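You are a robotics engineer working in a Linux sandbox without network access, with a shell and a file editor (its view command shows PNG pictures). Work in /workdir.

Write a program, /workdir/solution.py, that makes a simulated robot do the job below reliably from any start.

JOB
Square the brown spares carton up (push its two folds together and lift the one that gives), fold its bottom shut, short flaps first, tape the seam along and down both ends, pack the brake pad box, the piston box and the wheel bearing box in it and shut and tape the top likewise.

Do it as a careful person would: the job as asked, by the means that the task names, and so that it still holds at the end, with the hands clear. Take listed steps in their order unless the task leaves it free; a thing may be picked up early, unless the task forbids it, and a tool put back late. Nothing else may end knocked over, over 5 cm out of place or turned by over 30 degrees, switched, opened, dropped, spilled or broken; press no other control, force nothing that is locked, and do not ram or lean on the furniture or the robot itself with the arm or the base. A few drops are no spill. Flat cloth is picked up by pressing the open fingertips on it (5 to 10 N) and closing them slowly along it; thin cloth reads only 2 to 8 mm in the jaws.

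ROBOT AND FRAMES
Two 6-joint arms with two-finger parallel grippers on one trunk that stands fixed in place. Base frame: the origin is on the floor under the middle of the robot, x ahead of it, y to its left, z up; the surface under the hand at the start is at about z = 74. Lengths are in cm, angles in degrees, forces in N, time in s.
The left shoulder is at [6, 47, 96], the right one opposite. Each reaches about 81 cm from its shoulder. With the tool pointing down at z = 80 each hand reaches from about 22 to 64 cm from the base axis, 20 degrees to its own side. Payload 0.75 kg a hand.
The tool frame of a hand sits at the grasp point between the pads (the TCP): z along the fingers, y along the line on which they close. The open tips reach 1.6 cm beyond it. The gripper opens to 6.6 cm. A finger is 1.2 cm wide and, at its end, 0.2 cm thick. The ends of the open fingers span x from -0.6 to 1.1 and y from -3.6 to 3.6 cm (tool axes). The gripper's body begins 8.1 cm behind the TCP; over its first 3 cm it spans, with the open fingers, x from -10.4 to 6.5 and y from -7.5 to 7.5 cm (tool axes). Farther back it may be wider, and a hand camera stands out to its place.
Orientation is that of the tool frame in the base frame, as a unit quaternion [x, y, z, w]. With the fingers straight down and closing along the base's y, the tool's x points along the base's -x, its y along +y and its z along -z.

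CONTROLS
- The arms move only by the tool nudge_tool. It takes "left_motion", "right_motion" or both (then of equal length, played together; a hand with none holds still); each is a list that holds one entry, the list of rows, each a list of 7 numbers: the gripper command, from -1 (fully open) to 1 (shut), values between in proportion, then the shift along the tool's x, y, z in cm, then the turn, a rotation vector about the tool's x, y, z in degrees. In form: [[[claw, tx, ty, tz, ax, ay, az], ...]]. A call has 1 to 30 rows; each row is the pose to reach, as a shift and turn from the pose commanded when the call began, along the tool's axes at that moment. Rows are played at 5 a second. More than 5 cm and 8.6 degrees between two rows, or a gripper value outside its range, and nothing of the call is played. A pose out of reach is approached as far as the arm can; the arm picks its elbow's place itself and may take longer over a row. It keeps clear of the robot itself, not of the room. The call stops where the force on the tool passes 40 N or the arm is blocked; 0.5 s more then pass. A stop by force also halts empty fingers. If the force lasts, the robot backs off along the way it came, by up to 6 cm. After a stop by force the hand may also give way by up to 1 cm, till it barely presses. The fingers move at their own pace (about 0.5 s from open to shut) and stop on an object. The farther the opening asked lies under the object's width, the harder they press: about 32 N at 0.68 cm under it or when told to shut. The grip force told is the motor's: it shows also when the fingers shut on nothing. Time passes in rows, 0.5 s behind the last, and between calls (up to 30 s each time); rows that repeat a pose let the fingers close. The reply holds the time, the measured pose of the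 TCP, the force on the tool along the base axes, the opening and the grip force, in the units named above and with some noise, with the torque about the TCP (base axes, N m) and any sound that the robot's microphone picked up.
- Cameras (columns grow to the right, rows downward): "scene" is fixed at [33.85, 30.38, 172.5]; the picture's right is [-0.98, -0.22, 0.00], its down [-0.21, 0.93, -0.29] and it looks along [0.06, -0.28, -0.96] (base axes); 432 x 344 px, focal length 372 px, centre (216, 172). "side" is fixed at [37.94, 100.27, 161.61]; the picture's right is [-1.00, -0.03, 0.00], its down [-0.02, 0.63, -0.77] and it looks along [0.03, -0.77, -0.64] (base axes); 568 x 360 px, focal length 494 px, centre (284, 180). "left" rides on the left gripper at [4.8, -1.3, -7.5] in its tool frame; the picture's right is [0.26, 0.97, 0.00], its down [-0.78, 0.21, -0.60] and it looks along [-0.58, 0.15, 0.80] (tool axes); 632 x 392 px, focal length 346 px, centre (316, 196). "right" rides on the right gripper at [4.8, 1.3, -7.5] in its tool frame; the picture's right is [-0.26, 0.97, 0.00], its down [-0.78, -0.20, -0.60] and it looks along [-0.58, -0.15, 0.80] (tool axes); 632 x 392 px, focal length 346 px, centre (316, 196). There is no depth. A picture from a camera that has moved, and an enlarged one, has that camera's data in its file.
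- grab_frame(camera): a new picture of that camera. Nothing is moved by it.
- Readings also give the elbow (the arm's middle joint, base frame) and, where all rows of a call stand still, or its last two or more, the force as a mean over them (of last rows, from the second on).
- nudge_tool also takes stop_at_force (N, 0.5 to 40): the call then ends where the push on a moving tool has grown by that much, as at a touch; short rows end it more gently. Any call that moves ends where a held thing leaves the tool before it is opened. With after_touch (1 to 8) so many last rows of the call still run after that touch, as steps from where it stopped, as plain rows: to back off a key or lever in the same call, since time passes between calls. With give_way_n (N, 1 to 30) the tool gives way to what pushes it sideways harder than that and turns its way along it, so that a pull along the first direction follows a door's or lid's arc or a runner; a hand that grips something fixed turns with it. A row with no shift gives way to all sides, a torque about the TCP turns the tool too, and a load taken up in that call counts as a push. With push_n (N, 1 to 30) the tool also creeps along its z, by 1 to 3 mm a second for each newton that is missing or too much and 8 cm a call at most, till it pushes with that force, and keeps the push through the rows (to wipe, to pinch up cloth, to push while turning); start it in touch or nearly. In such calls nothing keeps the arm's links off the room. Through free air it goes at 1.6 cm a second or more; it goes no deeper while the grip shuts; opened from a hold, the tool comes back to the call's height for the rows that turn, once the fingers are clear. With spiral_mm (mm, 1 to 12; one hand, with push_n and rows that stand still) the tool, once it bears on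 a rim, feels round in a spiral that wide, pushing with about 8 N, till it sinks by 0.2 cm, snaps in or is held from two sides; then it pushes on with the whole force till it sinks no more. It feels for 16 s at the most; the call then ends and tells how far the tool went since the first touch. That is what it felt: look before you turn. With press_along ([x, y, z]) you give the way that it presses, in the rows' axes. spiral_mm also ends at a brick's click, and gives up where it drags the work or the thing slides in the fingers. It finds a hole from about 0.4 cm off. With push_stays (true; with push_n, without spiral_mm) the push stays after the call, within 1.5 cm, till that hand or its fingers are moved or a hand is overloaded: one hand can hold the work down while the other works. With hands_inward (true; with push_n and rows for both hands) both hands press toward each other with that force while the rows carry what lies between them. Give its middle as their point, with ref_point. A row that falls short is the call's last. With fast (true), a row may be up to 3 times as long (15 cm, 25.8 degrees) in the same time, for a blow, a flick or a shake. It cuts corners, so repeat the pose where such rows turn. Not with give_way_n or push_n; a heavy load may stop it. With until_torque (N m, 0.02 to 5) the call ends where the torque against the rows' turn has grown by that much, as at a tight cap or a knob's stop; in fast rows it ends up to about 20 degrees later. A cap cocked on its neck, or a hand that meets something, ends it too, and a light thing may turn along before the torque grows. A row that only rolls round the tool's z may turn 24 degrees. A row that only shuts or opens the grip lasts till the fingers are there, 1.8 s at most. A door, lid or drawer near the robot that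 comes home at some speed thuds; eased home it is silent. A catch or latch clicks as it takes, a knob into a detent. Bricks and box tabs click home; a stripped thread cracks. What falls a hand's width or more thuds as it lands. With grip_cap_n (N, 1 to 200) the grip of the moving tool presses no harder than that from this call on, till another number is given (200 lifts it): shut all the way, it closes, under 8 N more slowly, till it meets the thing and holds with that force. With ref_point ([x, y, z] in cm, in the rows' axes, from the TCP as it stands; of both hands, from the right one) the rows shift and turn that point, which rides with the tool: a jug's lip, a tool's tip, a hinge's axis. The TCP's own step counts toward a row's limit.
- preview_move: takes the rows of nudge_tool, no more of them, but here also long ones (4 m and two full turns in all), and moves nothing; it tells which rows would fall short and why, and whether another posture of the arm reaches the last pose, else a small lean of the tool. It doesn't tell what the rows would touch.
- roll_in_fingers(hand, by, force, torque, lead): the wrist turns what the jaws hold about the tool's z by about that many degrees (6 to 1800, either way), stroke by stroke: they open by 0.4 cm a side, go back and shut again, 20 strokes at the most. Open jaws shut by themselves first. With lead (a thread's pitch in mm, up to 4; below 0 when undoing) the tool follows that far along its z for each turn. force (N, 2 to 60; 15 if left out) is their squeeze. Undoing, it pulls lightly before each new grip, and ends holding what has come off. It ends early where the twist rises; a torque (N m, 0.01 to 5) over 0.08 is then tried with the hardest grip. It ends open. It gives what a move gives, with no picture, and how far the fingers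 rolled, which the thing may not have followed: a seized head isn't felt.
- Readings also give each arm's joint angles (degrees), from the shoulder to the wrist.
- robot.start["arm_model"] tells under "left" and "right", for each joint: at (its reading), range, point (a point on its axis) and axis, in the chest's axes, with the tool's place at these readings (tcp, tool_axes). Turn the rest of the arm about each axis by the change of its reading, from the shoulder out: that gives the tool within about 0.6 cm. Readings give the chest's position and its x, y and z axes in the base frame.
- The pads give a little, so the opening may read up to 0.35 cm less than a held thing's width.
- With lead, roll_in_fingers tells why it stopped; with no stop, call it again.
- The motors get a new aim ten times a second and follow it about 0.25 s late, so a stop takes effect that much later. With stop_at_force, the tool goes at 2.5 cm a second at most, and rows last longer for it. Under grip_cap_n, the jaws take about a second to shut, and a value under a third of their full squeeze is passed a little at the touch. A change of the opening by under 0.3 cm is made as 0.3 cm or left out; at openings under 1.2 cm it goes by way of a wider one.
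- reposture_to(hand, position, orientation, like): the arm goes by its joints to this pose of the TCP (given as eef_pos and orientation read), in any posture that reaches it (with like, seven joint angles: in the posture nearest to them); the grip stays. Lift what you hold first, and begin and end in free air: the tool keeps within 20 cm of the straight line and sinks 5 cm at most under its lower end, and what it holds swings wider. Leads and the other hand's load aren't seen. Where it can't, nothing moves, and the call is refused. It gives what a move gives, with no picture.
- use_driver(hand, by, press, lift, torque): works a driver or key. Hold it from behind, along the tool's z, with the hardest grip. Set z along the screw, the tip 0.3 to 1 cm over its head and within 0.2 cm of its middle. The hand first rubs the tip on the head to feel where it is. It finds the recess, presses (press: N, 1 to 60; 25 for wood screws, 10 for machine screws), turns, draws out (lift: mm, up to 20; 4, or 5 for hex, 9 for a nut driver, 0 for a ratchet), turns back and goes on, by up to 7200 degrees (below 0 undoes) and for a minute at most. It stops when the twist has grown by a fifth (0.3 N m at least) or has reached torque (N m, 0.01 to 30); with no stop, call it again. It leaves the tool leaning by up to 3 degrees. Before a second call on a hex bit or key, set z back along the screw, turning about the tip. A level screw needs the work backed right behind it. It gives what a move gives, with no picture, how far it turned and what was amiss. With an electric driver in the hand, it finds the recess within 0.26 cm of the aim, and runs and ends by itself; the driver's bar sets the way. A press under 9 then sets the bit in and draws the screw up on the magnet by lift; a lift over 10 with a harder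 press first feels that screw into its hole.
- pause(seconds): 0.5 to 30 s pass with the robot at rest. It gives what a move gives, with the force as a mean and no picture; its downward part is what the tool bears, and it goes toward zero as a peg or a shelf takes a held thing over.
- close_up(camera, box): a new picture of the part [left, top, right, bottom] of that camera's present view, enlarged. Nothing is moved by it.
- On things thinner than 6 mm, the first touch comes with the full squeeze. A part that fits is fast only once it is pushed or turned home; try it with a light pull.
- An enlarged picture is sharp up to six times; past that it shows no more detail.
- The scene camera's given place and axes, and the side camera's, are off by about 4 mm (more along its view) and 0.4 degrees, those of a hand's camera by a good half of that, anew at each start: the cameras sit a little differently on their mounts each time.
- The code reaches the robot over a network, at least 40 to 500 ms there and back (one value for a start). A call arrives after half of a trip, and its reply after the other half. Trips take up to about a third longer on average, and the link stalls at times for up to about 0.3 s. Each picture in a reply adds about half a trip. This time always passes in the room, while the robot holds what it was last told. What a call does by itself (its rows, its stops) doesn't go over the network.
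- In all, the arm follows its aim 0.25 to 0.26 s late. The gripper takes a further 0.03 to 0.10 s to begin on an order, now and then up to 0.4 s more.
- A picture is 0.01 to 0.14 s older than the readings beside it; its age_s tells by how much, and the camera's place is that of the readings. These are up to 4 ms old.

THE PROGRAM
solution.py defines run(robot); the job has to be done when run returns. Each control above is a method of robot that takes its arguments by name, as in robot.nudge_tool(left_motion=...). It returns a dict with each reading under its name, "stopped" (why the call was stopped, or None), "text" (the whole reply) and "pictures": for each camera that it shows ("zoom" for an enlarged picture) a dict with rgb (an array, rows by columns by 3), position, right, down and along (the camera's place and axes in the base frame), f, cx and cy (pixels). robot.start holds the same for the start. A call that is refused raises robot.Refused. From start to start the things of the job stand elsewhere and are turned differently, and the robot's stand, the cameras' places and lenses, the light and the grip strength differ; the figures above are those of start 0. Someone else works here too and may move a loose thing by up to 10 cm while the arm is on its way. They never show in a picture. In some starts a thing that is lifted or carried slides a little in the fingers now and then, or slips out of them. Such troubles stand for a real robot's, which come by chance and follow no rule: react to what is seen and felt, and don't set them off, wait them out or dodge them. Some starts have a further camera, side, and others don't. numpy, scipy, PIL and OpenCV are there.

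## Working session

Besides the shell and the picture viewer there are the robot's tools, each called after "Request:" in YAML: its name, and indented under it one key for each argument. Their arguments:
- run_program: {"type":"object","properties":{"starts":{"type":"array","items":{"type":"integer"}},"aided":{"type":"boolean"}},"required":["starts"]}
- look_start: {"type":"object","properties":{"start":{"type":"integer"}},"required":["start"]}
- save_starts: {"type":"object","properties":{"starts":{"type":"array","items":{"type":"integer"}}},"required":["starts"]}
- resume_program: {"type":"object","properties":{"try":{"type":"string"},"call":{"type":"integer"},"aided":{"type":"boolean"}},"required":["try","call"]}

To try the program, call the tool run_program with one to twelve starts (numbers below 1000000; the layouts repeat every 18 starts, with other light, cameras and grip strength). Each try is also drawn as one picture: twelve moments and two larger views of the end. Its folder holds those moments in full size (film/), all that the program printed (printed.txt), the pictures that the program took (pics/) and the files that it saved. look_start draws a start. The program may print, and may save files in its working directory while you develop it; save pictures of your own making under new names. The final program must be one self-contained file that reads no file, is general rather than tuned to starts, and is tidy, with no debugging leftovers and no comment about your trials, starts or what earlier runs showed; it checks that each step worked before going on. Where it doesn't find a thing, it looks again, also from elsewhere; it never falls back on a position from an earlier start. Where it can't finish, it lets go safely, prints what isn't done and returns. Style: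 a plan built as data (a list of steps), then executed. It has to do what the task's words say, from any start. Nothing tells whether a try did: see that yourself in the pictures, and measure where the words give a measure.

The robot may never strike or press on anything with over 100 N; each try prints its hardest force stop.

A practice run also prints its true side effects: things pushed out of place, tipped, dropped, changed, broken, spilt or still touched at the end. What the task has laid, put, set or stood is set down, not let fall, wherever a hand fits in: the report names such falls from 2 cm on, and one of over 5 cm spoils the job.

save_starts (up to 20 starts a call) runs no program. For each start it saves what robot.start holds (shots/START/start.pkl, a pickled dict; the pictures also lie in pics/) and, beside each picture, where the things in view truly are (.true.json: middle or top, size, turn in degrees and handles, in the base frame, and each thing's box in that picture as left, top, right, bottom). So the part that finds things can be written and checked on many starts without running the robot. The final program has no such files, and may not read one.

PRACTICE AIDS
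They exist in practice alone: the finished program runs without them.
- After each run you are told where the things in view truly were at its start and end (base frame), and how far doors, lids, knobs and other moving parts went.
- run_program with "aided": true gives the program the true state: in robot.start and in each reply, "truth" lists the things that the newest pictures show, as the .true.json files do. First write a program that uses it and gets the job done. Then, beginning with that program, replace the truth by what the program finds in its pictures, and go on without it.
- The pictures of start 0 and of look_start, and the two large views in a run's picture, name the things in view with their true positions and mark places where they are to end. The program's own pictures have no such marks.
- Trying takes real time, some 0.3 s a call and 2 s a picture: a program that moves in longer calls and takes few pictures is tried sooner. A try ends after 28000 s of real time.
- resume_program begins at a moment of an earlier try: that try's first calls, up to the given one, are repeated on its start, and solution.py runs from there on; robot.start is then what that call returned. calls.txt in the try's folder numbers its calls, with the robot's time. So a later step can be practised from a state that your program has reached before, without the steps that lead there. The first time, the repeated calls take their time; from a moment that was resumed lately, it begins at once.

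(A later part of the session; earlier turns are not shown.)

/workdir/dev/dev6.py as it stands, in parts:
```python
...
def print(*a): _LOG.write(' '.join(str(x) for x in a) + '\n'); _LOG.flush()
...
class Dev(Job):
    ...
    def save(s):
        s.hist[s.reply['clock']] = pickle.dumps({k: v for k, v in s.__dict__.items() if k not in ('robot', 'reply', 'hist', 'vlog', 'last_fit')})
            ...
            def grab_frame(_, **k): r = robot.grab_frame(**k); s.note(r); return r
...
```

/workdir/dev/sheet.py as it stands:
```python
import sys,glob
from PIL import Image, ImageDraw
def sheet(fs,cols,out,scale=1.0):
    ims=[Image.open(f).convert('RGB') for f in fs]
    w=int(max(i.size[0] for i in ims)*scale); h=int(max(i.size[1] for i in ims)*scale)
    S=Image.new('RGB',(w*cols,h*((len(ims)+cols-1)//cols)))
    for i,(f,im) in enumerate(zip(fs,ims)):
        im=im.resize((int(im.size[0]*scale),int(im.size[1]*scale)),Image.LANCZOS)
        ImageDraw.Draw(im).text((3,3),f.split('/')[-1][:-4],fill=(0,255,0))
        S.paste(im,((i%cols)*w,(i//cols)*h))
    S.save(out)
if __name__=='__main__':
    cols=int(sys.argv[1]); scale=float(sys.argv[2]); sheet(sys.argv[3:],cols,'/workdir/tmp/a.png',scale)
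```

```bash
cd /workdir && cat src/b_arm.py
```

```text
# --------------------------------------------------------------------------- arms
HANDS = ('left', 'right')
SIDES = {'left': 1, 'right': -1}
OTHER = {'left': 'right', 'right': 'left'}
SHOULDERS = {hand: vec(6, 47 * side, 96) for hand, side in SIDES.items()}
OPEN, SHUT = -1.0, 1.0
TIP = vec(0.5, 0, 1.7)                      # middle of the shut fingertips, in tool axes
LIMITS = vec((-175, 175), (-104, 70), (20, 178), (-175, 175), (-105, 126), (-175, 175))
UPPER_ARM, FOREARM, WRIST = vec(6, 0, 30), 30.0, 20.0
SAG = vec(0, 0.16, 0.145, 0.7, 0.2, 0)      # degrees that each joint gives per N m of the arm's weight
GIVE = vec(0.9, 0.38, 0.29, 0.72, 0.45, 3)  # degrees that each joint gives per N m from outside
STICK = vec(0.16, 0.22, 0.43, 0.16, 0.22, 0.08)
STICK_PER_LOAD = vec(0, 0.085, 0, 0, 0, 0)

# A waypoint: the point `at` of the tool goes to p, with the tool's axes R, pressing there with `force`.
Way = namedtuple('Way', 'p R claw force at', defaults=(None, None, None, None))


class Arm:
    """Kinematics of one arm, and the commands that bring its soft joints to a true pose."""

    def __init__(self, name):
        self.name, self.shoulder, self.side = name, SHOULDERS[name], SIDES[name]
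        self.offset = np.zeros(6)           # true joint angles less the readings
        self.shift = np.zeros(3)            # true place of the shoulder less the given one
        self.mount = np.zeros(6)            # the hand camera's error on its mount: turn and shift
        self.white = np.ones(3)             # the colour in which that camera shows the table
        self.lean = np.zeros(6)             # the side from which each joint's friction was taken up
        self.trim = np.zeros(6)
        self.force = np.zeros(3)
        self.at = np.zeros(3)
        self.hold = None                    # what is held, and how
        self.load = None                    # the mass that the hand bears, and its middle in tool axes
        self.claw = OPEN
        self.read = self.aim = self.sent = None

    def links(self, q):
        """Joint axes, points on them, the TCP and the tool's axes."""
        s = -self.side
        waist = about_z(s * q[0])
        shoulder = self.shoulder + self.shift
        elbow = shoulder + waist @ about_y(q[1]) @ UPPER_ARM
        fore = waist @ about_y(q[1] + q[2])
        wrist = elbow + FOREARM * fore[:, 2]
        rolled = fore @ about_z(s * q[3])
        R = rolled @ about_y(q[4]) @ about_z(s * q[5])
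        axes = np.array([s * Z, waist[:, 1], waist[:, 1], s * fore[:, 2], rolled[:, 1], s * R[:, 2]])
        points = np.array([shoulder, shoulder, elbow, wrist, wrist, wrist])
        return axes, points, wrist + WRIST * R[:, 2], R

    def pose_of(self, q):
        return self.links(q)[2:]

    def postures(self, p, R):
        """The joint angles that reach a pose, whatever their limits."""
        s = -self.side
        w = p - WRIST * R[:, 2] - self.shoulder - self.shift
        a, d = np.linalg.norm(UPPER_ARM), np.linalg.norm(w)
        if not 5 < d < a + FOREARM - 0.01:
            return []
        crank = math.degrees(math.atan2(UPPER_ARM[0], UPPER_ARM[2]))
        bend = math.degrees(math.acos((d * d - a * a - FOREARM ** 2) / (2 * a * FOREARM)))
        rise = math.degrees(math.atan2(math.hypot(w[0], w[1]), w[2])
                            - math.acos((d * d + a * a - FOREARM ** 2) / (2 * a * d)))
        M = (about_z(heading(w)) @ about_y(rise + bend)).T @ R
        pitch = math.degrees(math.acos(min(1.0, max(-1.0, M[2, 2]))))
        return [vec(s * heading(w), rise - crank, bend + crank, s * heading(k * M[:, 2]), k * pitch,
                    s * heading((-k * M[2, 0], k * M[2, 1]))) for k in (1, -1)]

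    def nearest(self, p, R, q):
        options = [q + wrap(other - q) for other in self.postures(p, R)]
        return min(options, key=lambda other: np.abs(other - q).sum()) if options else None

    def room(self, q):
        """Degrees left before the nearest joint limit."""
        q = q - self.offset
        return min(np.min(q - LIMITS[:, 0]), np.min(LIMITS[:, 1] - q))

    @property
    def joints(self):
        return self.read + self.offset

    @property
    def pose(self):
        return self.pose_of(self.joints)

    def point(self, at):
        p, R = self.pose
        return p + R @ at

    def command_for(self, q, lean, force, at):
        """The pose to command so that the arm comes to rest at the true joint angles q."""
        axes, points, p, R = self.links(q)

        def torques(place, push):
            return np.einsum('ij,ij->i', axes, np.cross(place - points, push)) / 100

        elbow, wrist = points[2], points[3]
        weight = np.zeros(6)
        for joints, mass, middle in ((2, 0.8, 0.3 * self.shoulder + 0.7 * elbow), (3, 0.73, 0.4 * elbow + 0.6 * wrist),
                                     (5, 0.12, wrist + 4 * R[:, 2]), (6, 0.6, wrist + R @ vec(-1, 0, 9.5))):
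            weight[:joints] += torques(middle, -9.81 * mass * Z)[:joints]
        outside = torques(p + R @ at, -force)
        if self.load:
            outside += torques(p + R @ self.load[1], -9.81 * self.load[0] * Z)
        stick = STICK + STICK_PER_LOAD * np.abs(weight + outside)
        p, R = self.pose_of(q - self.offset - SAG * weight - GIVE * outside + lean * stick + self.trim)
        return p - self.shift, R


class Rig:
    """Both arms: turns waypoints into calls and keeps the books on what was commanded."""

    def __init__(self, robot):
        self.robot, self.heard = robot, ''
        self.arms = {hand: Arm(hand) for hand in HANDS}
        self.take(robot.start)
        for arm in self.arms.values():
            self.resync(arm)

    def take(self, reply):
        self.reply = reply
        self.heard += str(reply.get('heard') or '')
        for hand, arm in self.arms.items():
            angles = reply[hand + '_joint angles']
            rough = vec(*angles[:2], *angles[3:])
            p, R = self.read_pose(hand)
            exact = arm.nearest(p + arm.shift, R, rough)
            arm.read = exact if exact is not None and np.abs(exact - rough).max() < 0.6 else rough
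        return reply

    def read_pose(self, hand):
        return vec(*self.reply[hand + '_eef_pos']), Rotation.from_quat(self.reply[hand + '_orientation']).as_matrix()

    def resync(self, arm):
        arm.sent, arm.aim = self.read_pose(arm.name), arm.joints
        arm.trim, arm.lean, arm.force = np.zeros(6), np.zeros(6), np.zeros(3)

    def width(self, hand):
        return self.reply[hand + '_gripper_width']

    def rows_through(self, paths, speed, spin, begin=None):
        """For each hand the rows (joints, claw, force, at) through its waypoints; the hands keep in step."""
        rows = {hand: [] for hand in paths}
        now = {hand: (arm.aim if begin is None else begin, arm.claw, arm.force, arm.at)
               for hand, arm in self.arms.items() if hand in paths}
        for leg in range(max(map(len, paths.values()))):
            legs, count = {}, 1
            for hand, ways in paths.items():
                way = ways[leg] if leg < len(ways) else Way(None, force=now[hand][2], at=now[hand][3])
                at = np.zeros(3) if way.at is None else way.at
                p, R = self.arms[hand].pose_of(now[hand][0])
                start = p + R @ at
                shift = np.zeros(3) if way.p is None else way.p - start
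                twist = np.zeros(3) if way.R is None else turn_of(way.R @ R.T)
                travel = np.linalg.norm(shift) + np.linalg.norm(at) * math.radians(np.linalg.norm(twist))
                count = max(count, math.ceil(travel / speed), math.ceil(np.linalg.norm(twist) / spin))
                legs[hand] = way, at, start, R, shift, twist
            for hand, (way, at, start, R, shift, twist) in legs.items():
                arm, (q, claw, force, _) = self.arms[hand], now[hand]
                claw = claw if way.claw is None else way.claw
                goal = np.zeros(3) if way.force is None else way.force
                for k in np.arange(1, count + 1) / count:
                    axes = turn_by(k * twist) @ R
                    q = arm.nearest(start + k * shift - axes @ at, axes, q)
                    if q is None or arm.room(q) < 1.5:
                        raise NoRoom(f'the {hand} arm cannot reach {np.round(start + k * shift)}')
                    rows[hand].append((q, claw, force + k * (goal - force), at))
                now[hand] = rows[hand][-1]
        return rows

    def move(self, paths, speed=3.0, spin=6.0, hold=0, **options):
        """Moves the hands through their waypoints, in cm and degrees a row."""
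        rows = self.rows_through(paths, speed, spin)
        self.play({hand: steps + steps[-1:] * hold for hand, steps in rows.items()}, **options)

    def glide(self, hand, goals, step=4.0):
        """Turns the joints evenly from goal to goal, which is safe where the wrist passes through straight."""
        arm, rows = self.arms[hand], []
        q = arm.aim
        for goal in np.atleast_2d(goals):
            count = max(1, math.ceil(np.abs(goal - q).max() / step))
            rows += [(q + k / count * (goal - q), arm.claw, np.zeros(3), np.zeros(3)) for k in range(1, count + 1)]
            q = goal
        self.play({hand: rows})

    def play(self, rows, **options):
        poses = {}
        for hand, steps in rows.items():
            arm, poses[hand] = self.arms[hand], []
            for q, claw, force, at in steps:
                arm.lean = np.clip(arm.lean + (q - arm.aim) / 0.08, -1, 1)
                arm.aim, arm.claw, arm.force, arm.at = q, claw, force, at
                poses[hand].append((*arm.command_for(q, arm.lean, force, at), claw))
        self.send(poses, **options)

    def send(self, poses, **options):
        """Sends commanded poses, split where a step would be too long for one row."""
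        steps, last = [], {hand: self.arms[hand].sent for hand in poses}
        for row in zip(*poses.values()):
            goal = dict(zip(poses, row))
            twist = {hand: turn_of(goal[hand][1] @ last[hand][1].T) for hand in goal}
            count = math.ceil(max(max(np.linalg.norm(goal[hand][0] - last[hand][0]) / 4.8,
                                      np.linalg.norm(twist[hand]) / 8.3, 0.1) for hand in goal))
            for k in np.arange(1, count + 1) / count:
                steps.append({hand: (last[hand][0] + k * (p - last[hand][0]), turn_by(k * twist[hand]) @ last[hand][1], claw)
                              for hand, (p, _, claw) in goal.items()})
            last = goal
        for first in range(0, len(steps), 30):
            batch, motion = steps[first:first + 30], {}
            for hand in poses:
                p0, R0 = self.arms[hand].sent
                motion[hand + '_motion'] = [[[float(v) for v in (claw, *R0.T @ (p - p0), *turn_of(R0.T @ R))]
                                             for p, R, claw in (step[hand] for step in batch)]]
                self.arms[hand].sent = batch[-1][hand][:2]
            reply = self.take(self.robot.nudge_tool(**motion, **options))
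            if 'thing left' in str(reply['stopped']) and not any(self.arms[hand].hold for hand in poses):
                return self.go_on(steps[first + int(re.search(r'row (\d+)', reply['text'])[1]) - 1:], options)
            if reply['stopped'] or 'out of reach' in reply['text']:
                for hand in HANDS if reply['stopped'] else poses:
                    self.resync(self.arms[hand])
                raise Trouble(reply['stopped']) if reply['stopped'] else FellShort('a move was out of reach')

    def go_on(self, steps, options):
        """Takes up a move that was stopped because something that both fingers merely touched has left them."""
        poses = {hand: [step.get(hand, (*arm.sent, arm.claw)) for step in steps] for hand, arm in self.arms.items()}
        for hand, arm in self.arms.items():
            arm.sent = self.read_pose(hand)
        self.send(poses, **options)

    def settle(self, *hands, within=0.15, tries=3):
        """Trims the commands of hands in free air until they stand where they were sent."""
        for _ in range(tries):
            rows = {}
            for hand in hands:
                arm = self.arms[hand]
                p, R = arm.pose_of(arm.aim)
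                if np.linalg.norm(p + R @ arm.at - arm.point(arm.at)) > within:
                    miss = arm.aim - arm.joints
                    onward = miss * arm.lean > 0
                    arm.trim = arm.trim + np.where(onward, 0.8, 0.5) * miss
                    arm.lean = np.where(np.abs(miss) > 0.1, np.sign(miss), arm.lean)
                    rows[hand] = [(arm.aim, arm.claw, arm.force, arm.at)]
            if not rows:
                return
            self.play(rows)

    def swing(self, hand, q):
        """Takes an arm by its joints to the true joint angles q."""
        arm = self.arms[hand]
        arm.trim, arm.force, arm.at = np.zeros(6), np.zeros(3), np.zeros(3)
        arm.lean = np.clip((q - arm.aim) / 0.08, -1, 1)
        p, R = arm.command_for(q, arm.lean, arm.force, arm.at)
        like = [float(v) for v in (*q[:2], 0, *q[2:])]
        reply = self.take(self.robot.reposture_to(hand=hand, position=p.tolist(), like=like,
                                                  orientation=Rotation.from_matrix(R).as_quat().tolist()))
        arm.sent, arm.aim = (p, R), q
        if reply['stopped'] or np.abs(arm.joints - q).max() > 8:
            self.resync(arm)
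            raise Trouble(f'the {hand} arm did not reach its posture')
```

```bash
cd /workdir && cp solution.py old/final_121.py && cat > dev/peek.py <<'E'
from PIL import Image
def run(robot):
    s = robot.start
    print(s['clock'], s.get('stopped'))
    for h in ('left', 'right'):
        print(h, s[h + '_eef_pos'], s[h + '_contact_force'], s[h + '_joint angles'])
    for cam in ('scene', 'side', 'left', 'right'):
        try:
            r = robot.grab_frame(camera=cam)
            Image.fromarray(r['pictures'][cam]['rgb']).save(cam + '.png')
        except robot.Refused:
            pass
E
cp dev/peek.py solution.py
```

```text
(no output)
```

Request:
resume_program:
  try: "121_start110"
  call: 168

```text
start 110: the program ran to its end; ended at 387 s after 4 calls; force stops 0; side effects: spares carton left is still touched; spares carton right is still touched; picture: runs/122_start110/film.png
truly, at the start (base frame, cm): brake pad box middle [51.9, 9.3, 75.5], turned -140.0 degrees; brown spares carton inside top [28.6, -6.9, 81.8], turned -85.0 degrees; piston box middle [36.2, 22.0, 76.6], turned -92.0 degrees; wheel bearing box middle [57.3, 26.5, 75.4], turned -11.0 degrees; brown spares carton left bottom flap middle [24.4, -4.3, 74.8], turned to 0.0 degrees (shut 90.0, open 0.0); brown spares carton left wall middle [32.8, -3.6, 74.8], turned to 2.0 degrees (shut 90.0, open 0.0); brown spares carton front bottom flap middle [24.2, -7.3, 74.2], turned to 0.0 degrees (shut 90.0, open 0.0); brown spares carton left top flap middle [41.3, -2.8, 74.8], turned to 0.0 degrees (shut 90.0, open 0.0); brown spares carton back bottom flap middle [25.6, -22.3, 75.1], turned to 0.0 degrees (shut 90.0, open 0.0); brown spares carton back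 wall middle [34.4, -21.5, 75.1], turned to 178.0 degrees (shut 90.0, open 0.0); brown spares carton front top flap middle [41.9, -5.8, 74.2], turned to 0.0 degrees (shut 90.0, open 0.0); brown spares carton back top flap middle [43.3, -20.7, 75.1], turned to 0.0 degrees (shut 90.0, open 0.0)
truly, at the end (base frame, cm): brown spares carton middle [39.6, -1.9, 78.9], turned -91.0 degrees; brake pad box middle [53.1, 17.8, 75.5], turned 149.0 degrees; piston box middle [29.1, 20.0, 76.6], turned 90.0 degrees; wheel bearing box middle [57.3, 26.5, 75.4], turned -11.0 degrees; brown spares carton right wall middle [39.7, -13.3, 90.3], turned to 55.5 degrees (shut 90.0, open 0.0); brown spares carton left wall middle [39.9, 6.4, 82.4], turned to 55.5 degrees (shut 90.0, open 0.0); brown spares carton right bottom flap middle [31.2, -13.2, 90.6], turned to -0.0 degrees (shut 90.0, open 0.0); brown spares carton right top flap middle [48.1, -13.5, 90.1], turned to -0.0 degrees (shut 90.0, open 0.0); brown spares carton back wall middle [39.9, -5.0, 93.9], turned to 124.5 degrees (shut 90.0, open 0.0); brown spares carton left top flap middle [48.3, 6.3, 82.2], turned to -0.0 degrees (shut 90.0, open 0.0); brown spares carton left bottom flap middle [31.4, 6.6, 82.7], turned to 0.3 degrees (shut 90.0, open 0.0); brown spares carton back bottom flap middle [31.1, -4.8, 94.1], turned to 0.0 degrees (shut 90.0, open 0.0); brown spares carton back top flap middle [48.8, -5.1, 93.6], turned to 0.0 degrees (shut 90.0, open 0.0); brown spares carton front top flap middle [48.4, -2.1, 78.6], turned to 0.3 degrees (shut 90.0, open 0.0); brown spares carton front bottom flap middle [30.7, -1.8, 79.1], turned to 0.0 degrees (shut 90.0, open 0.0); leaflet middle [74.4, -7.9, 87.3],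 turned -87.0 degrees
truly, parts that move: brown spares carton left bottom flap turns from 90 (shut) to 0 (open) degrees: 0 at the start, 0 to 0.4 on the way, 0.3 at the end; brown spares carton left wall turns from 90 (shut) to 0 (open) degrees: 2 at the start, 2 to 92.5 on the way, 55.5 at the end; brown spares carton front bottom flap turns from 90 (shut) to 0 (open) degrees: 0 at the start, 0 to 0.3 on the way, 0 at the end; brown spares carton left top flap turns from 90 (shut) to 0 (open) degrees: 0 at the start, 0 to 0 on the way, -0 at the end; brown spares carton back bottom flap turns from 90 (shut) to 0 (open) degrees: 0 at the start, 0 to 0 on the way, 0 at the end; brown spares carton back wall turns from 90 (shut) to 0 (open) degrees: 178 at the start, 87.5 to 178 on the way, 124.5 at the end; brown spares carton front top flap turns from 90 (shut) to 0 (open) degrees: 0 at the start, 0 to 1.1 on the way, 0.3 at the end; brown spares carton back top flap turns from 90 (shut) to 0 (open) degrees: 0 at the start, 0 to 0 on the way, 0 at the end
385.6 None
left [41.77, 9.98, 76.81] [-4.0, 2.5, 3.5] [29.8, 44.4, 0.0, 105.0, 99.1, 46.6, -142.3]
right [38.86, -14.65, 88.67] [-0.9, -1.8, 1.1] [34.9, 19.5, 0.0, 102.1, 30.8, 49.2, -70.5]
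```

```bash
cd /workdir && python3 dev/sheet.py 2 1.2 runs/122_start110/{scene,side,left,right}.png && ls tmp/a.png
```

```text
tmp/a.png
```

View /workdir/tmp/a.png

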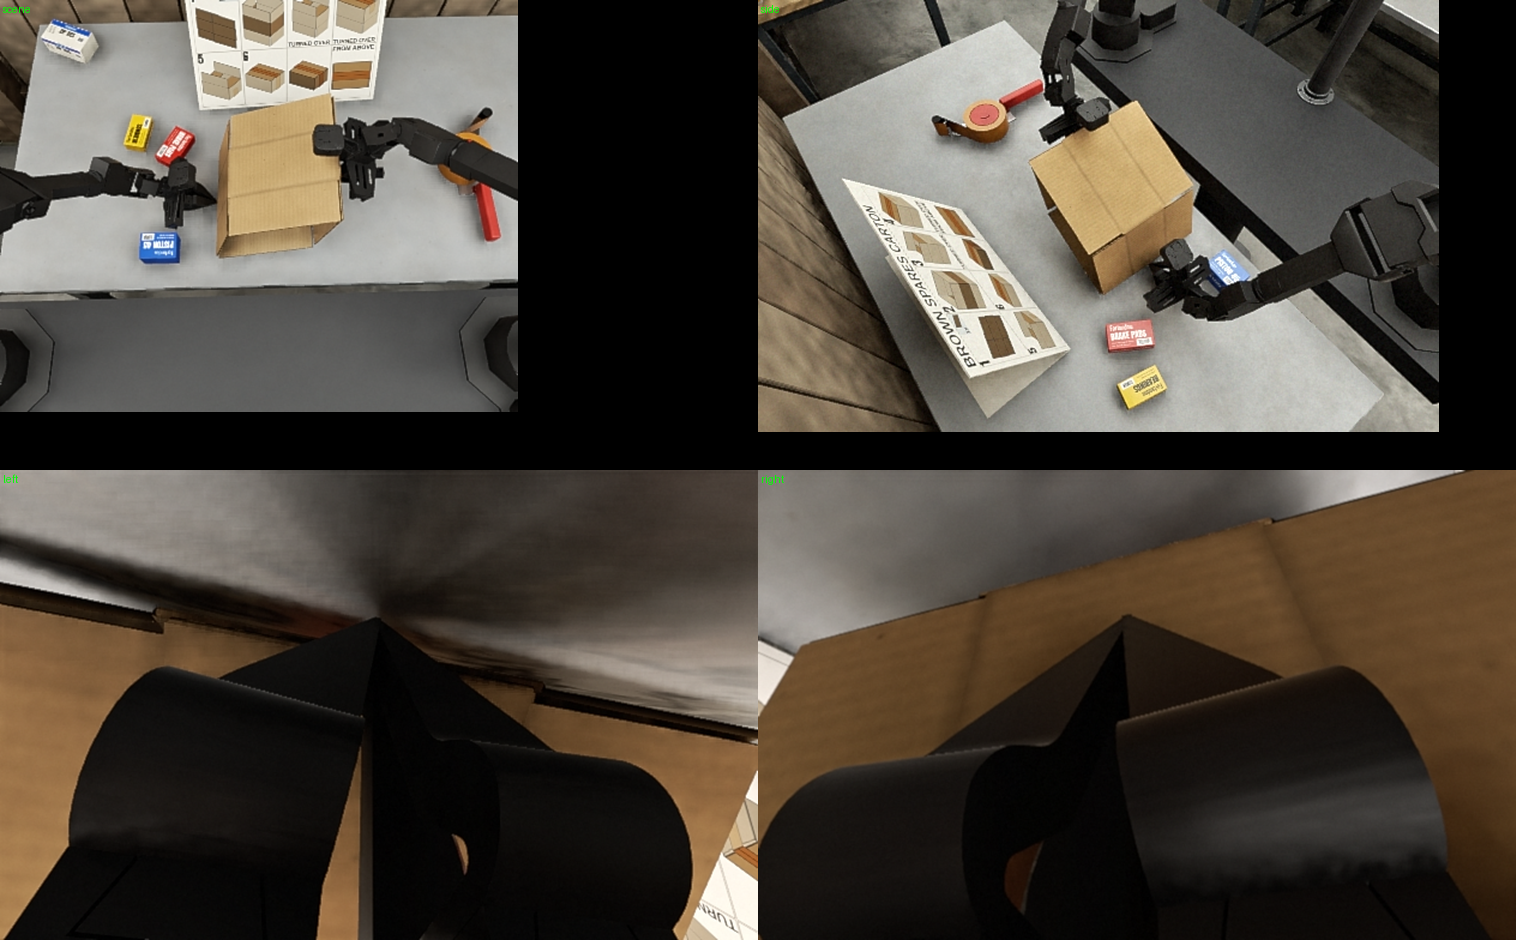

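Request:
resume_program:
  try: "121_start110"
  call: 164

```text
start 110: the program ran to its end; ended at 372 s after 4 calls; force stops 0; side effects: spares carton right is still touched; spares carton left is still touched; picture: runs/123_start110/film.png
truly, at the start (base frame, cm): brake pad box middle [51.9, 9.3, 75.5], turned -140.0 degrees; brown spares carton inside top [28.6, -6.9, 81.8], turned -85.0 degrees; piston box middle [36.2, 22.0, 76.6], turned -92.0 degrees; wheel bearing box middle [57.3, 26.5, 75.4], turned -11.0 degrees; brown spares carton left bottom flap middle [24.4, -4.3, 74.8], turned to 0.0 degrees (shut 90.0, open 0.0); brown spares carton left wall middle [32.8, -3.6, 74.8], turned to 2.0 degrees (shut 90.0, open 0.0); brown spares carton front bottom flap middle [24.2, -7.3, 74.2], turned to 0.0 degrees (shut 90.0, open 0.0); brown spares carton left top flap middle [41.3, -2.8, 74.8], turned to 0.0 degrees (shut 90.0, open 0.0); brown spares carton back bottom flap middle [25.6, -22.3, 75.1], turned to 0.0 degrees (shut 90.0, open 0.0); brown spares carton back wall middle [34.4, -21.5, 75.1], turned to 178.0 degrees (shut 90.0, open 0.0); brown spares carton front top flap middle [41.9, -5.8, 74.2], turned to 0.0 degrees (shut 90.0, open 0.0); brown spares carton back top flap middle [43.3, -20.7, 75.1], turned to 0.0 degrees (shut 90.0, open 0.0)
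truly, at the end (base frame, cm): brown spares carton middle [39.6, -1.6, 78.8], turned -90.0 degrees; brake pad box middle [53.1, 17.8, 75.5], turned 149.0 degrees; piston box middle [29.1, 20.0, 76.6], turned 90.0 degrees; wheel bearing box middle [57.3, 26.5, 75.4], turned -11.0 degrees; brown spares carton right wall middle [39.8, -12.8, 90.4], turned to 56.6 degrees (shut 90.0, open 0.0); brown spares carton left wall middle [39.9, 7.0, 82.3], turned to 56.6 degrees (shut 90.0, open 0.0); brown spares carton right top flap middle [48.2, -12.9, 90.2], turned to -0.0 degrees (shut 90.0, open 0.0); brown spares carton right bottom flap middle [31.3, -12.6, 90.6], turned to -0.0 degrees (shut 90.0, open 0.0); brown spares carton back wall middle [40.0, -4.2, 93.9], turned to 123.4 degrees (shut 90.0, open 0.0); brown spares carton left top flap middle [48.4, 6.8, 82.1], turned to -0.0 degrees (shut 90.0, open 0.0); brown spares carton left bottom flap middle [31.4, 7.1, 82.5], turned to 0.3 degrees (shut 90.0, open 0.0); brown spares carton back top flap middle [48.9, -4.3, 93.7], turned to 0.0 degrees (shut 90.0, open 0.0); brown spares carton back bottom flap middle [31.1, -4.0, 94.1], turned to 0.0 degrees (shut 90.0, open 0.0); brown spares carton front top flap middle [48.5, -1.8, 78.6], turned to 0.3 degrees (shut 90.0, open 0.0); brown spares carton front bottom flap middle [30.8, -1.5, 79.1], turned to 0.0 degrees (shut 90.0, open 0.0); leaflet middle [74.4, -7.9, 87.3], turned -87.0 degrees
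truly, parts that move: brown spares carton left bottom flap turns from 90 (shut) to 0 (open) degrees: 0 at the start, 0 to 0.4 on the way, 0.3 at the end; brown spares carton left wall turns from 90 (shut) to 0 (open) degrees: 2 at the start, 2 to 92.5 on the way, 56.6 at the end; brown spares carton front bottom flap turns from 90 (shut) to 0 (open) degrees: 0 at the start, 0 to 0.3 on the way, 0 at the end; brown spares carton left top flap turns from 90 (shut) to 0 (open) degrees: 0 at the start, 0 to 0 on the way, -0 at the end; brown spares carton back bottom flap turns from 90 (shut) to 0 (open) degrees: 0 at the start, 0 to 0 on the way, 0 at the end; brown spares carton back wall turns from 90 (shut) to 0 (open) degrees: 178 at the start, 87.5 to 178 on the way, 123.4 at the end; brown spares carton front top flap turns from 90 (shut) to 0 (open) degrees: 0 at the start, 0 to 1.1 on the way, 0.3 at the end; brown spares carton back top flap turns from 90 (shut) to 0 (open) degrees: 0 at the start, 0 to 0 on the way, 0 at the end
370.9 None
left [41.22, 9.87, 76.75] [-1.7, 0.4, 6.4] [33.7, 40.3, 0.0, 101.8, 74.9, 35.9, -116.2]
right [39.83, -14.05, 89.93] [-3.3, -3.4, 0.5] [34.5, 19.3, 0.0, 100.2, 31.6, 49.6, -71.0]
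```

Request:
resume_program:
  try: "121_start110"
  call: 166

```text
start 110: the program ran to its end; ended at 381 s after 4 calls; force stops 0; side effects: spares carton right is still touched; spares carton left is still touched; spares carton back is still touched; picture: runs/124_start110/film.png
truly, at the start (base frame, cm): brake pad box middle [51.9, 9.3, 75.5], turned -140.0 degrees; brown spares carton inside top [28.6, -6.9, 81.8], turned -85.0 degrees; piston box middle [36.2, 22.0, 76.6], turned -92.0 degrees; wheel bearing box middle [57.3, 26.5, 75.4], turned -11.0 degrees; brown spares carton left bottom flap middle [24.4, -4.3, 74.8], turned to 0.0 degrees (shut 90.0, open 0.0); brown spares carton left wall middle [32.8, -3.6, 74.8], turned to 2.0 degrees (shut 90.0, open 0.0); brown spares carton front bottom flap middle [24.2, -7.3, 74.2], turned to 0.0 degrees (shut 90.0, open 0.0); brown spares carton left top flap middle [41.3, -2.8, 74.8], turned to 0.0 degrees (shut 90.0, open 0.0); brown spares carton back bottom flap middle [25.6, -22.3, 75.1], turned to 0.0 degrees (shut 90.0, open 0.0); brown spares carton back wall middle [34.4, -21.5, 75.1], turned to 178.0 degrees (shut 90.0, open 0.0); brown spares carton front top flap middle [41.9, -5.8, 74.2], turned to 0.0 degrees (shut 90.0, open 0.0); brown spares carton back top flap middle [43.3, -20.7, 75.1], turned to 0.0 degrees (shut 90.0, open 0.0)
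truly, at the end (base frame, cm): brown spares carton middle [41.0, -4.2, 86.2], turned -93.0 degrees; brake pad box middle [53.1, 17.8, 75.5], turned 149.0 degrees; piston box middle [29.1, 20.0, 76.6], turned 90.0 degrees; wheel bearing box middle [57.3, 26.5, 75.4], turned -11.0 degrees; brown spares carton right wall middle [40.9, -15.9, 94.0], turned to 81.4 degrees (shut 90.0, open 0.0); brown spares carton left wall middle [41.9, 5.4, 93.7], turned to 81.4 degrees (shut 90.0, open 0.0); brown spares carton right top flap middle [49.4, -16.3, 93.5], turned to -0.0 degrees (shut 90.0, open 0.0); brown spares carton right bottom flap middle [32.4, -15.5, 94.5], turned to -0.0 degrees (shut 90.0, open 0.0); brown spares carton left bottom flap middle [33.5, 5.8, 94.2], turned to 0.3 degrees (shut 90.0, open 0.0); brown spares carton left top flap middle [50.4, 5.0, 93.2], turned to -0.0 degrees (shut 90.0, open 0.0); brown spares carton front bottom flap middle [32.2, -3.8, 86.7], turned to 0.0 degrees (shut 90.0, open 0.0); brown spares carton front top flap middle [49.9, -4.7, 85.7], turned to 0.3 degrees (shut 90.0, open 0.0); brown spares carton back wall middle [41.8, -6.2, 101.4], turned to 98.6 degrees (shut 90.0, open 0.0); brown spares carton back top flap middle [50.7, -6.7, 100.9], turned to 0.0 degrees (shut 90.0, open 0.0); brown spares carton back bottom flap middle [33.0, -5.8, 102.0], turned to 0.0 degrees (shut 90.0, open 0.0); leaflet middle [74.4, -7.9, 87.3], turned -87.0 degrees
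truly, parts that move: brown spares carton left bottom flap turns from 90 (shut) to 0 (open) degrees: 0 at the start, 0 to 0.3 on the way, 0.3 at the end; brown spares carton left wall turns from 90 (shut) to 0 (open) degrees: 2 at the start, 2 to 81.4 on the way, 81.4 at the end; brown spares carton front bottom flap turns from 90 (shut) to 0 (open) degrees: 0 at the start, 0 to 0 on the way, 0 at the end; brown spares carton left top flap turns from 90 (shut) to 0 (open) degrees: 0 at the start, 0 to 0 on the way, -0 at the end; brown spares carton back bottom flap turns from 90 (shut) to 0 (open) degrees: 0 at the start, 0 to 0 on the way, 0 at the end; brown spares carton back wall turns from 90 (shut) to 0 (open) degrees: 178 at the start, 98.6 to 178 on the way, 98.6 at the end; brown spares carton front top flap turns from 90 (shut) to 0 (open) degrees: 0 at the start, 0 to 0.3 on the way, 0.3 at the end; brown spares carton back top flap turns from 90 (shut) to 0 (open) degrees: 0 at the start, 0 to 0 on the way, 0 at the end
380.0 None
left [43.12, 8.4, 88.05] [0.7, 12.9, -5.4] [31.4, 29.6, 0.0, 102.1, 81.2, 43.7, -113.6]
right [40.6, -16.43, 88.76] [0.7, -11.9, 2.2] [32.1, 19.4, 0.0, 101.9, 29.8, 49.1, -70.6]
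```

```bash
cd /workdir && wc -l runs/121_start110/printed.txt; grep -n "def square" -A22 old/final_121.py | head -40; python3 dev/sheet.py 3 0.6 runs/121_start110/pics/{142_left,143_right,161_left,165_right,173_right,174_left,181_left,184_right,190_left}.png; head -c 600 runs/121_start110/pics/161_left.json
```

```text
9 runs/121_start110/printed.txt
1343:    def square(self):
1344-        """Opens the flat carton by its two folds, and creases it past square so that it stays open."""
1345-        self.see(self.carton)
1346-        if self.carton.form.wall >= SQUARE:
1347-            return
1348-        self.clear_work_place()
1349-        self.bring(self.flat_place)
1350-        hinge = self.lift_fold()
1351-        self.both([past_square(hinge, 0)], spin=3)
1352-        self.both([past_square(hinge, angle) for angle in (5, 10, 20, 30, 37, 43)], speed=0.5, hold=3, stop_at_force=20)
1353-        self.both([past_square(hinge, angle, 1) for angle in (35, 25, 15, 5, 0)], speed=1.5)
1354-        self.move({'left': [Way(hinge.at(-25.3, 0, 1.5), at=LEAD)]}, speed=1.5)
1355-        self.move({'right': [Way(hinge.at(up=18), at=LEAD)]}, speed=1)
1356-        self.put(self.carton, Spot(hinge.at(-9.2), hinge.along), Form(LYING, 80))
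1357-        self.locate(self.carton)
1358-        if self.carton.form.wall < SQUARE:
1359-            raise Trouble('the carton has not stayed square')
1360-
1361-    def lift_fold(self):
1362-        """Pushes the folds together and lifts the right one till the short walls stand. Returns the foot of the right wall."""
1363-        spot, wall = self.carton.spot, self.carton.form.wall
1364-        front, wall = Spot(spot.at(-7.5 * cos(wall)), spot.along), max(FLAT, wall - 6)
1365-
{"position": [34.91, 3.64, 115.49], "right": [-0.819, -0.5702, 0.0642], "down": [-0.5726, 0.8049, -0.1555], "along": [0.0369, -0.1642, -0.9857], "f": 346.3, "cx": 316.0, "cy": 196.0, "age_s": 0.109}
```

View /workdir/tmp/a.png

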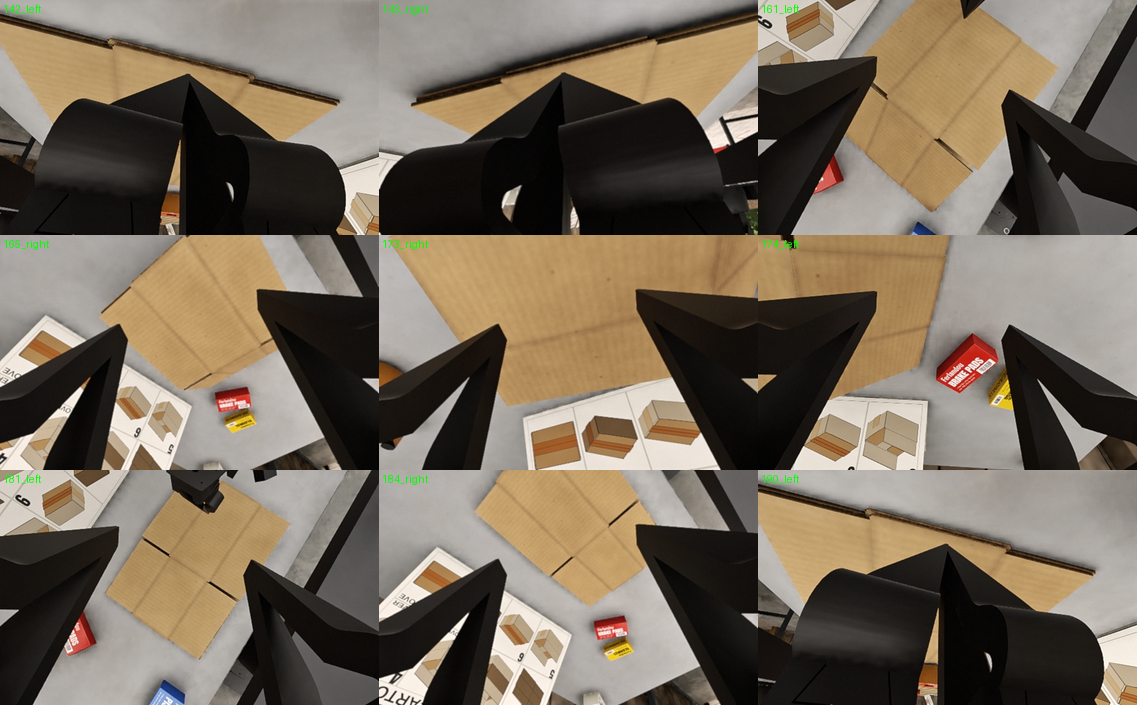

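```bash
cd /workdir && cat > dev/peek.py <<'E'
from PIL import Image
def run(robot):
    s = robot.start
    print(s['clock'], s.get('stopped'))
    for h in ('left', 'right'):
        print(h, s[h + '_eef_pos'], s[h + '_contact_force'], s[h + '_joint angles'])
    for cam in ('scene', 'side', 'left', 'right'):
        try:
            r = robot.grab_frame(camera=cam)
            Image.fromarray(r['pictures'][cam]['rgb']).save(cam + '.png')
        except robot.Refused:
            pass
    for t in r.get('truth', []):
        if 'wall' in t['name'] or t['name'].endswith('carton'): print(t['name'][12:], t['centre'], t.get('now'))
E
cp dev/peek.py solution.py
```

```text
(no output)
```

Request:
resume_program:
  try: "121_start110"
  call: 122

```text
start 110: the program ran to its end; ended at 260 s after 4 calls; force stops 0; side effects: spares carton is still touched; spares carton right is still touched; spares carton back is still touched; spares carton left is still touched; picture: runs/125_start110/film.png
truly, at the start (base frame, cm): brake pad box middle [51.9, 9.3, 75.5], turned -140.0 degrees; brown spares carton inside top [28.6, -6.9, 81.8], turned -85.0 degrees; piston box middle [36.2, 22.0, 76.6], turned -92.0 degrees; wheel bearing box middle [57.3, 26.5, 75.4], turned -11.0 degrees; brown spares carton left bottom flap middle [24.4, -4.3, 74.8], turned to 0.0 degrees (shut 90.0, open 0.0); brown spares carton left wall middle [32.8, -3.6, 74.8], turned to 2.0 degrees (shut 90.0, open 0.0); brown spares carton front bottom flap middle [24.2, -7.3, 74.2], turned to 0.0 degrees (shut 90.0, open 0.0); brown spares carton left top flap middle [41.3, -2.8, 74.8], turned to 0.0 degrees (shut 90.0, open 0.0); brown spares carton back bottom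 flap middle [25.6, -22.3, 75.1], turned to 0.0 degrees (shut 90.0, open 0.0); brown spares carton back wall middle [34.4, -21.5, 75.1], turned to 178.0 degrees (shut 90.0, open 0.0); brown spares carton front top flap middle [41.9, -5.8, 74.2], turned to 0.0 degrees (shut 90.0, open 0.0); brown spares carton back top flap middle [43.3, -20.7, 75.1], turned to 0.0 degrees (shut 90.0, open 0.0)
truly, at the end (base frame, cm): brown spares carton middle [39.8, -2.5, 74.3], turned -90.0 degrees; brake pad box middle [53.1, 17.8, 75.5], turned 149.0 degrees; brown spares carton inside top [35.4, -2.6, 81.9], turned -90.0 degrees; piston box middle [29.1, 20.0, 76.6], turned 90.0 degrees; wheel bearing box middle [57.3, 26.5, 75.4], turned -11.0 degrees; brown spares carton left wall middle [39.8, 1.6, 78.4], turned to 30.1 degrees (shut 90.0, open 0.0); brown spares carton right wall middle [39.9, -19.6, 77.9], turned to 30.1 degrees (shut 90.0, open 0.0); brown spares carton left top flap middle [48.3, 1.6, 78.4], turned to 0.0 degrees (shut 90.0, open 0.0); brown spares carton back wall middle [39.9, -15.5, 82.1], turned to 149.9 degrees (shut 90.0, open 0.0); brown spares carton left bottom flap middle [31.3, 1.5, 78.4], turned to 0.4 degrees (shut 90.0, open 0.0); brown spares carton right top flap middle [48.4, -19.5, 77.9], turned to -0.0 degrees (shut 90.0, open 0.0); brown spares carton right bottom flap middle [31.4, -19.6, 77.9], turned to -0.0 degrees (shut 90.0, open 0.0); brown spares carton front top flap middle [48.7, -2.4, 74.3], turned to 0.0 degrees (shut 90.0, open 0.0); brown spares carton back top flap middle [48.8, -15.5, 82.1], turned to 0.0 degrees (shut 90.0, open 0.0); brown spares carton back bottom flap middle [31.0, -15.6, 82.1], turned to 0.0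 degrees (shut 90.0, open 0.0); brown spares carton front bottom flap middle [31.0, -2.5, 74.3], turned to 0.0 degrees (shut 90.0, open 0.0)
truly, parts that move: brown spares carton left bottom flap turns from 90 (shut) to 0 (open) degrees: 0 at the start, 0 to 0.4 on the way, 0.4 at the end; brown spares carton left wall turns from 90 (shut) to 0 (open) degrees: 2 at the start, 2 to 30.1 on the way, 30.1 at the end; brown spares carton front bottom flap turns from 90 (shut) to 0 (open) degrees: 0 at the start, 0 to 0 on the way, 0 at the end; brown spares carton left top flap turns from 90 (shut) to 0 (open) degrees: 0 at the start, 0 to 0 on the way, 0 at the end; brown spares carton back bottom flap turns from 90 (shut) to 0 (open) degrees: 0 at the start, 0 to 0 on the way, 0 at the end; brown spares carton back wall turns from 90 (shut) to 0 (open) degrees: 178 at the start, 149.9 to 178 on the way, 149.9 at the end; brown spares carton front top flap turns from 90 (shut) to 0 (open) degrees: 0 at the start, 0 to 0 on the way, 0 at the end; brown spares carton back top flap turns from 90 (shut) to 0 (open) degrees: 0 at the start, 0 to 0 on the way, 0 at the end
258.6 None
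left [40.84, 9.34, 76.5] [4.5, 4.4, -1.0] [38.6, 39.8, 0.0, 95.3, 43.1, 34.4, -82.0]
right [39.86, -26.9, 82.77] [-0.1, -11.2, 0.6] [16.6, 19.4, 0.0, 118.4, 44.2, 43.4, -103.8]
```

Request:
resume_program:
  try: "121_start110"
  call: 123

```text
start 110: the program ran to its end; ended at 266 s after 4 calls; force stops 0; side effects: spares carton right is still touched; spares carton left is still touched; spares carton back is still touched; picture: runs/126_start110/film.png
truly, at the start (base frame, cm): brake pad box middle [51.9, 9.3, 75.5], turned -140.0 degrees; brown spares carton inside top [28.6, -6.9, 81.8], turned -85.0 degrees; piston box middle [36.2, 22.0, 76.6], turned -92.0 degrees; wheel bearing box middle [57.3, 26.5, 75.4], turned -11.0 degrees; brown spares carton left bottom flap middle [24.4, -4.3, 74.8], turned to 0.0 degrees (shut 90.0, open 0.0); brown spares carton left wall middle [32.8, -3.6, 74.8], turned to 2.0 degrees (shut 90.0, open 0.0); brown spares carton front bottom flap middle [24.2, -7.3, 74.2], turned to 0.0 degrees (shut 90.0, open 0.0); brown spares carton left top flap middle [41.3, -2.8, 74.8], turned to 0.0 degrees (shut 90.0, open 0.0); brown spares carton back bottom flap middle [25.6, -22.3, 75.1], turned to 0.0 degrees (shut 90.0, open 0.0); brown spares carton back wall middle [34.4, -21.5, 75.1], turned to 178.0 degrees (shut 90.0, open 0.0); brown spares carton front top flap middle [41.9, -5.8, 74.2], turned to 0.0 degrees (shut 90.0, open 0.0); brown spares carton back top flap middle [43.3, -20.7, 75.1], turned to 0.0 degrees (shut 90.0, open 0.0)
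truly, at the end (base frame, cm): brown spares carton middle [40.0, -2.4, 74.2], turned -91.0 degrees; brake pad box middle [53.1, 17.8, 75.5], turned 149.0 degrees; piston box middle [29.1, 20.0, 76.6], turned 90.0 degrees; wheel bearing box middle [57.3, 26.5, 75.4], turned -11.0 degrees; brown spares carton left wall middle [40.1, 8.1, 81.9], turned to 88.7 degrees (shut 90.0, open 0.0); brown spares carton right wall middle [39.8, -13.3, 81.9], turned to 88.6 degrees (shut 90.0, open 0.0); brown spares carton left top flap middle [48.6, 8.0, 81.9], turned to 0.0 degrees (shut 90.0, open 0.0); brown spares carton left bottom flap middle [31.6, 8.2, 81.9], turned to 0.4 degrees (shut 90.0, open 0.0); brown spares carton back wall middle [40.0, -2.8, 89.5], turned to 91.4 degrees (shut 90.0, open 0.0); brown spares carton right top flap middle [48.3, -13.4, 81.8], turned to -0.0 degrees (shut 90.0, open 0.0); brown spares carton right bottom flap middle [31.3, -13.2, 81.8], turned to -0.0 degrees (shut 90.0, open 0.0); brown spares carton back top flap middle [48.8, -2.9, 89.5], turned to 0.0 degrees (shut 90.0, open 0.0); brown spares carton front top flap middle [48.8, -2.6, 74.2], turned to 0.0 degrees (shut 90.0, open 0.0); brown spares carton back bottom flap middle [31.1, -2.6, 89.5], turned to 0.0 degrees (shut 90.0, open 0.0); brown spares carton front bottom flap middle [31.1, -2.3, 74.2], turned to 0.0 degrees (shut 90.0, open 0.0); leaflet middle [74.4, -7.9, 87.3], turned -87.0 degrees
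truly, parts that move: brown spares carton left bottom flap turns from 90 (shut) to 0 (open) degrees: 0 at the start, 0 to 0.4 on the way, 0.4 at the end; brown spares carton left wall turns from 90 (shut) to 0 (open) degrees: 2 at the start, 2 to 88.7 on the way, 88.7 at the end; brown spares carton front bottom flap turns from 90 (shut) to 0 (open) degrees: 0 at the start, 0 to 0 on the way, 0 at the end; brown spares carton left top flap turns from 90 (shut) to 0 (open) degrees: 0 at the start, 0 to 0 on the way, 0 at the end; brown spares carton back bottom flap turns from 90 (shut) to 0 (open) degrees: 0 at the start, 0 to 0 on the way, 0 at the end; brown spares carton back wall turns from 90 (shut) to 0 (open) degrees: 178 at the start, 91.4 to 178 on the way, 91.4 at the end; brown spares carton front top flap turns from 90 (shut) to 0 (open) degrees: 0 at the start, 0 to 0 on the way, 0 at the end; brown spares carton back top flap turns from 90 (shut) to 0 (open) degrees: 0 at the start, 0 to 0 on the way, 0 at the end
264.1 None
left [41.75, 10.07, 76.75] [0.2, 1.5, 4.7] [33.4, 40.3, 0.0, 101.4, 74.5, 35.2, -114.9]
right [40.2, -14.78, 90.32] [-1.1, -4.3, 5.1] [33.2, 18.6, 0.0, 100.8, 32.5, 49.9, -72.4]
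```

```bash
cd /workdir && python3 dev/sheet.py 2 1 runs/12[56]_start110/{side,right}.png
```

```text
(no output)
```

View /workdir/tmp/a.png

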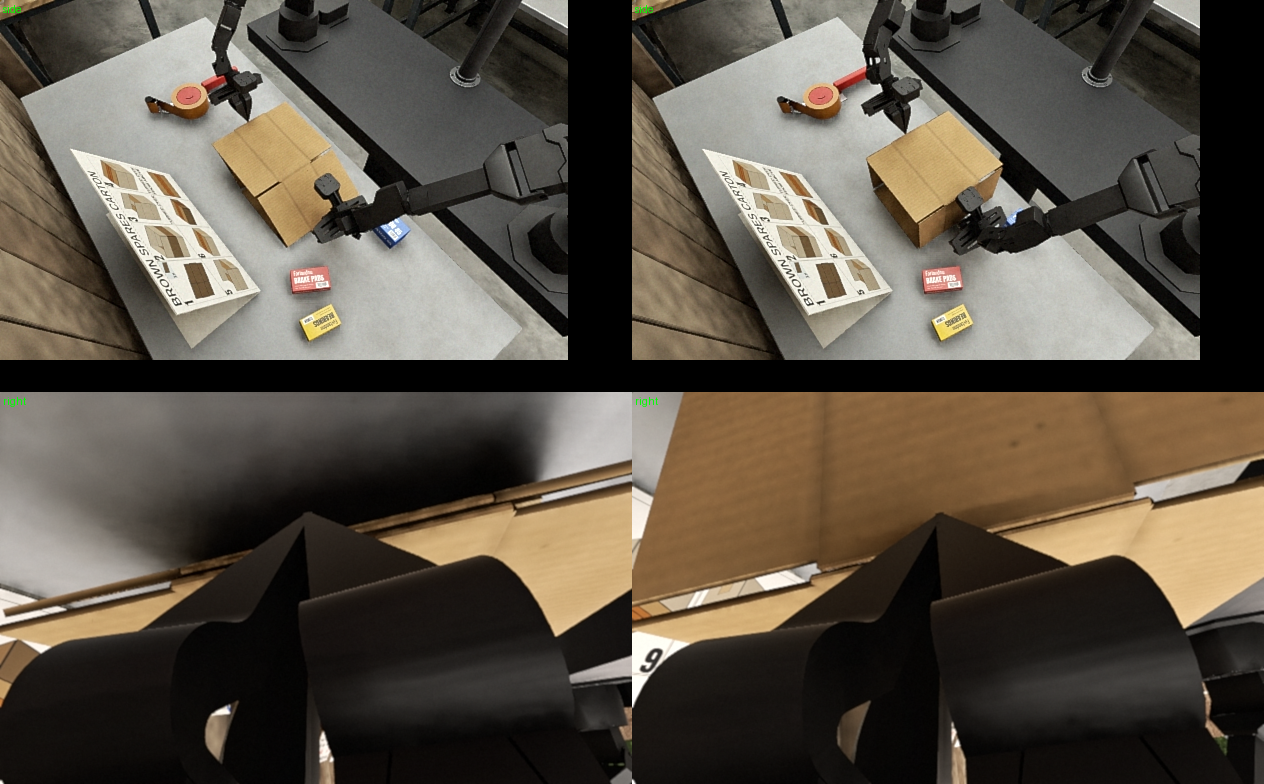

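Request:
resume_program:
  try: "121_start110"
  call: 126

```text
start 110: the program ran to its end; ended at 277 s after 4 calls; force stops 0; side effects: none; picture: runs/127_start110/film.png
truly, at the start (base frame, cm): brake pad box middle [51.9, 9.3, 75.5], turned -140.0 degrees; brown spares carton inside top [28.6, -6.9, 81.8], turned -85.0 degrees; piston box middle [36.2, 22.0, 76.6], turned -92.0 degrees; wheel bearing box middle [57.3, 26.5, 75.4], turned -11.0 degrees; brown spares carton left bottom flap middle [24.4, -4.3, 74.8], turned to 0.0 degrees (shut 90.0, open 0.0); brown spares carton left wall middle [32.8, -3.6, 74.8], turned to 2.0 degrees (shut 90.0, open 0.0); brown spares carton front bottom flap middle [24.2, -7.3, 74.2], turned to 0.0 degrees (shut 90.0, open 0.0); brown spares carton left top flap middle [41.3, -2.8, 74.8], turned to 0.0 degrees (shut 90.0, open 0.0); brown spares carton back bottom flap middle [25.6, -22.3, 75.1], turned to 0.0 degrees (shut 90.0, open 0.0); brown spares carton back wall middle [34.4, -21.5, 75.1], turned to 178.0 degrees (shut 90.0, open 0.0); brown spares carton front top flap middle [41.9, -5.8, 74.2], turned to 0.0 degrees (shut 90.0, open 0.0); brown spares carton back top flap middle [43.3, -20.7, 75.1], turned to 0.0 degrees (shut 90.0, open 0.0)
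truly, at the end (base frame, cm): brake pad box middle [53.1, 17.8, 75.5], turned 149.0 degrees; brown spares carton inside top [37.0, 2.0, 81.8], turned -97.0 degrees; piston box middle [29.1, 20.0, 76.6], turned 90.0 degrees; wheel bearing box middle [57.3, 26.5, 75.4], turned -11.0 degrees; brown spares carton back wall middle [40.1, -9.4, 84.7], turned to 137.4 degrees (shut 90.0, open 0.0); brown spares carton left wall middle [42.0, 6.6, 79.6], turned to 42.6 degrees (shut 90.0, open 0.0); brown spares carton back top flap middle [48.9, -10.5, 84.7], turned to 0.0 degrees (shut 90.0, open 0.0); brown spares carton left top flap middle [50.5, 5.6, 79.6], turned to 0.0 degrees (shut 90.0, open 0.0); brown spares carton right top flap middle [47.9, -15.5, 79.3], turned to -0.0 degrees (shut 90.0, open 0.0); brown spares carton back bottom flap middle [31.3, -8.4, 84.7], turned to 0.0 degrees (shut 90.0, open 0.0); brown spares carton left bottom flap middle [33.6, 7.6, 79.6], turned to 0.4 degrees (shut 90.0, open 0.0); brown spares carton right bottom flap middle [31.0, -13.5, 79.3], turned to -0.0 degrees (shut 90.0, open 0.0); brown spares carton front top flap middle [50.2, 0.4, 74.2], turned to 1.1 degrees (shut 90.0, open 0.0); brown spares carton front bottom flap middle [32.6, 2.6, 74.2], turned to 0.3 degrees (shut 90.0, open 0.0); leaflet middle [74.4, -7.9, 87.3], turned -87.0 degrees; red tape gun middle [44.4, -48.5, 76.9], turned 0.0 degrees
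truly, parts that move: brown spares carton left bottom flap turns from 90 (shut) to 0 (open) degrees: 0 at the start, 0 to 0.4 on the way, 0.4 at the end; brown spares carton left wall turns from 90 (shut) to 0 (open) degrees: 2 at the start, 2 to 92.5 on the way, 42.6 at the end; brown spares carton front bottom flap turns from 90 (shut) to 0 (open) degrees: 0 at the start, 0 to 0.3 on the way, 0.3 at the end; brown spares carton left top flap turns from 90 (shut) to 0 (open) degrees: 0 at the start, 0 to 0 on the way, 0 at the end; brown spares carton back bottom flap turns from 90 (shut) to 0 (open) degrees: 0 at the start, 0 to 0 on the way, 0 at the end; brown spares carton back wall turns from 90 (shut) to 0 (open) degrees: 178 at the start, 87.5 to 178 on the way, 137.4 at the end; brown spares carton front top flap turns from 90 (shut) to 0 (open) degrees: 0 at the start, 0 to 1.1 on the way, 1.1 at the end; brown spares carton back top flap turns from 90 (shut) to 0 (open) degrees: 0 at the start, 0 to 0 on the way, 0 at the end
275.2 stopped in row 7 (left hand): the arm was blocked (hand on something outside); the commanded pose is now the measured one
left [46.22, 9.52, 89.68] [1.9, -1.7, -0.2] [28.9, 29.4, 0.0, 98.3, 77.4, 43.3, -107.8]
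right [41.34, -15.15, 90.51] [2.7, 0.3, 0.4] [32.2, 19.6, 0.0, 98.5, 31.4, 51.4, -70.6]
```

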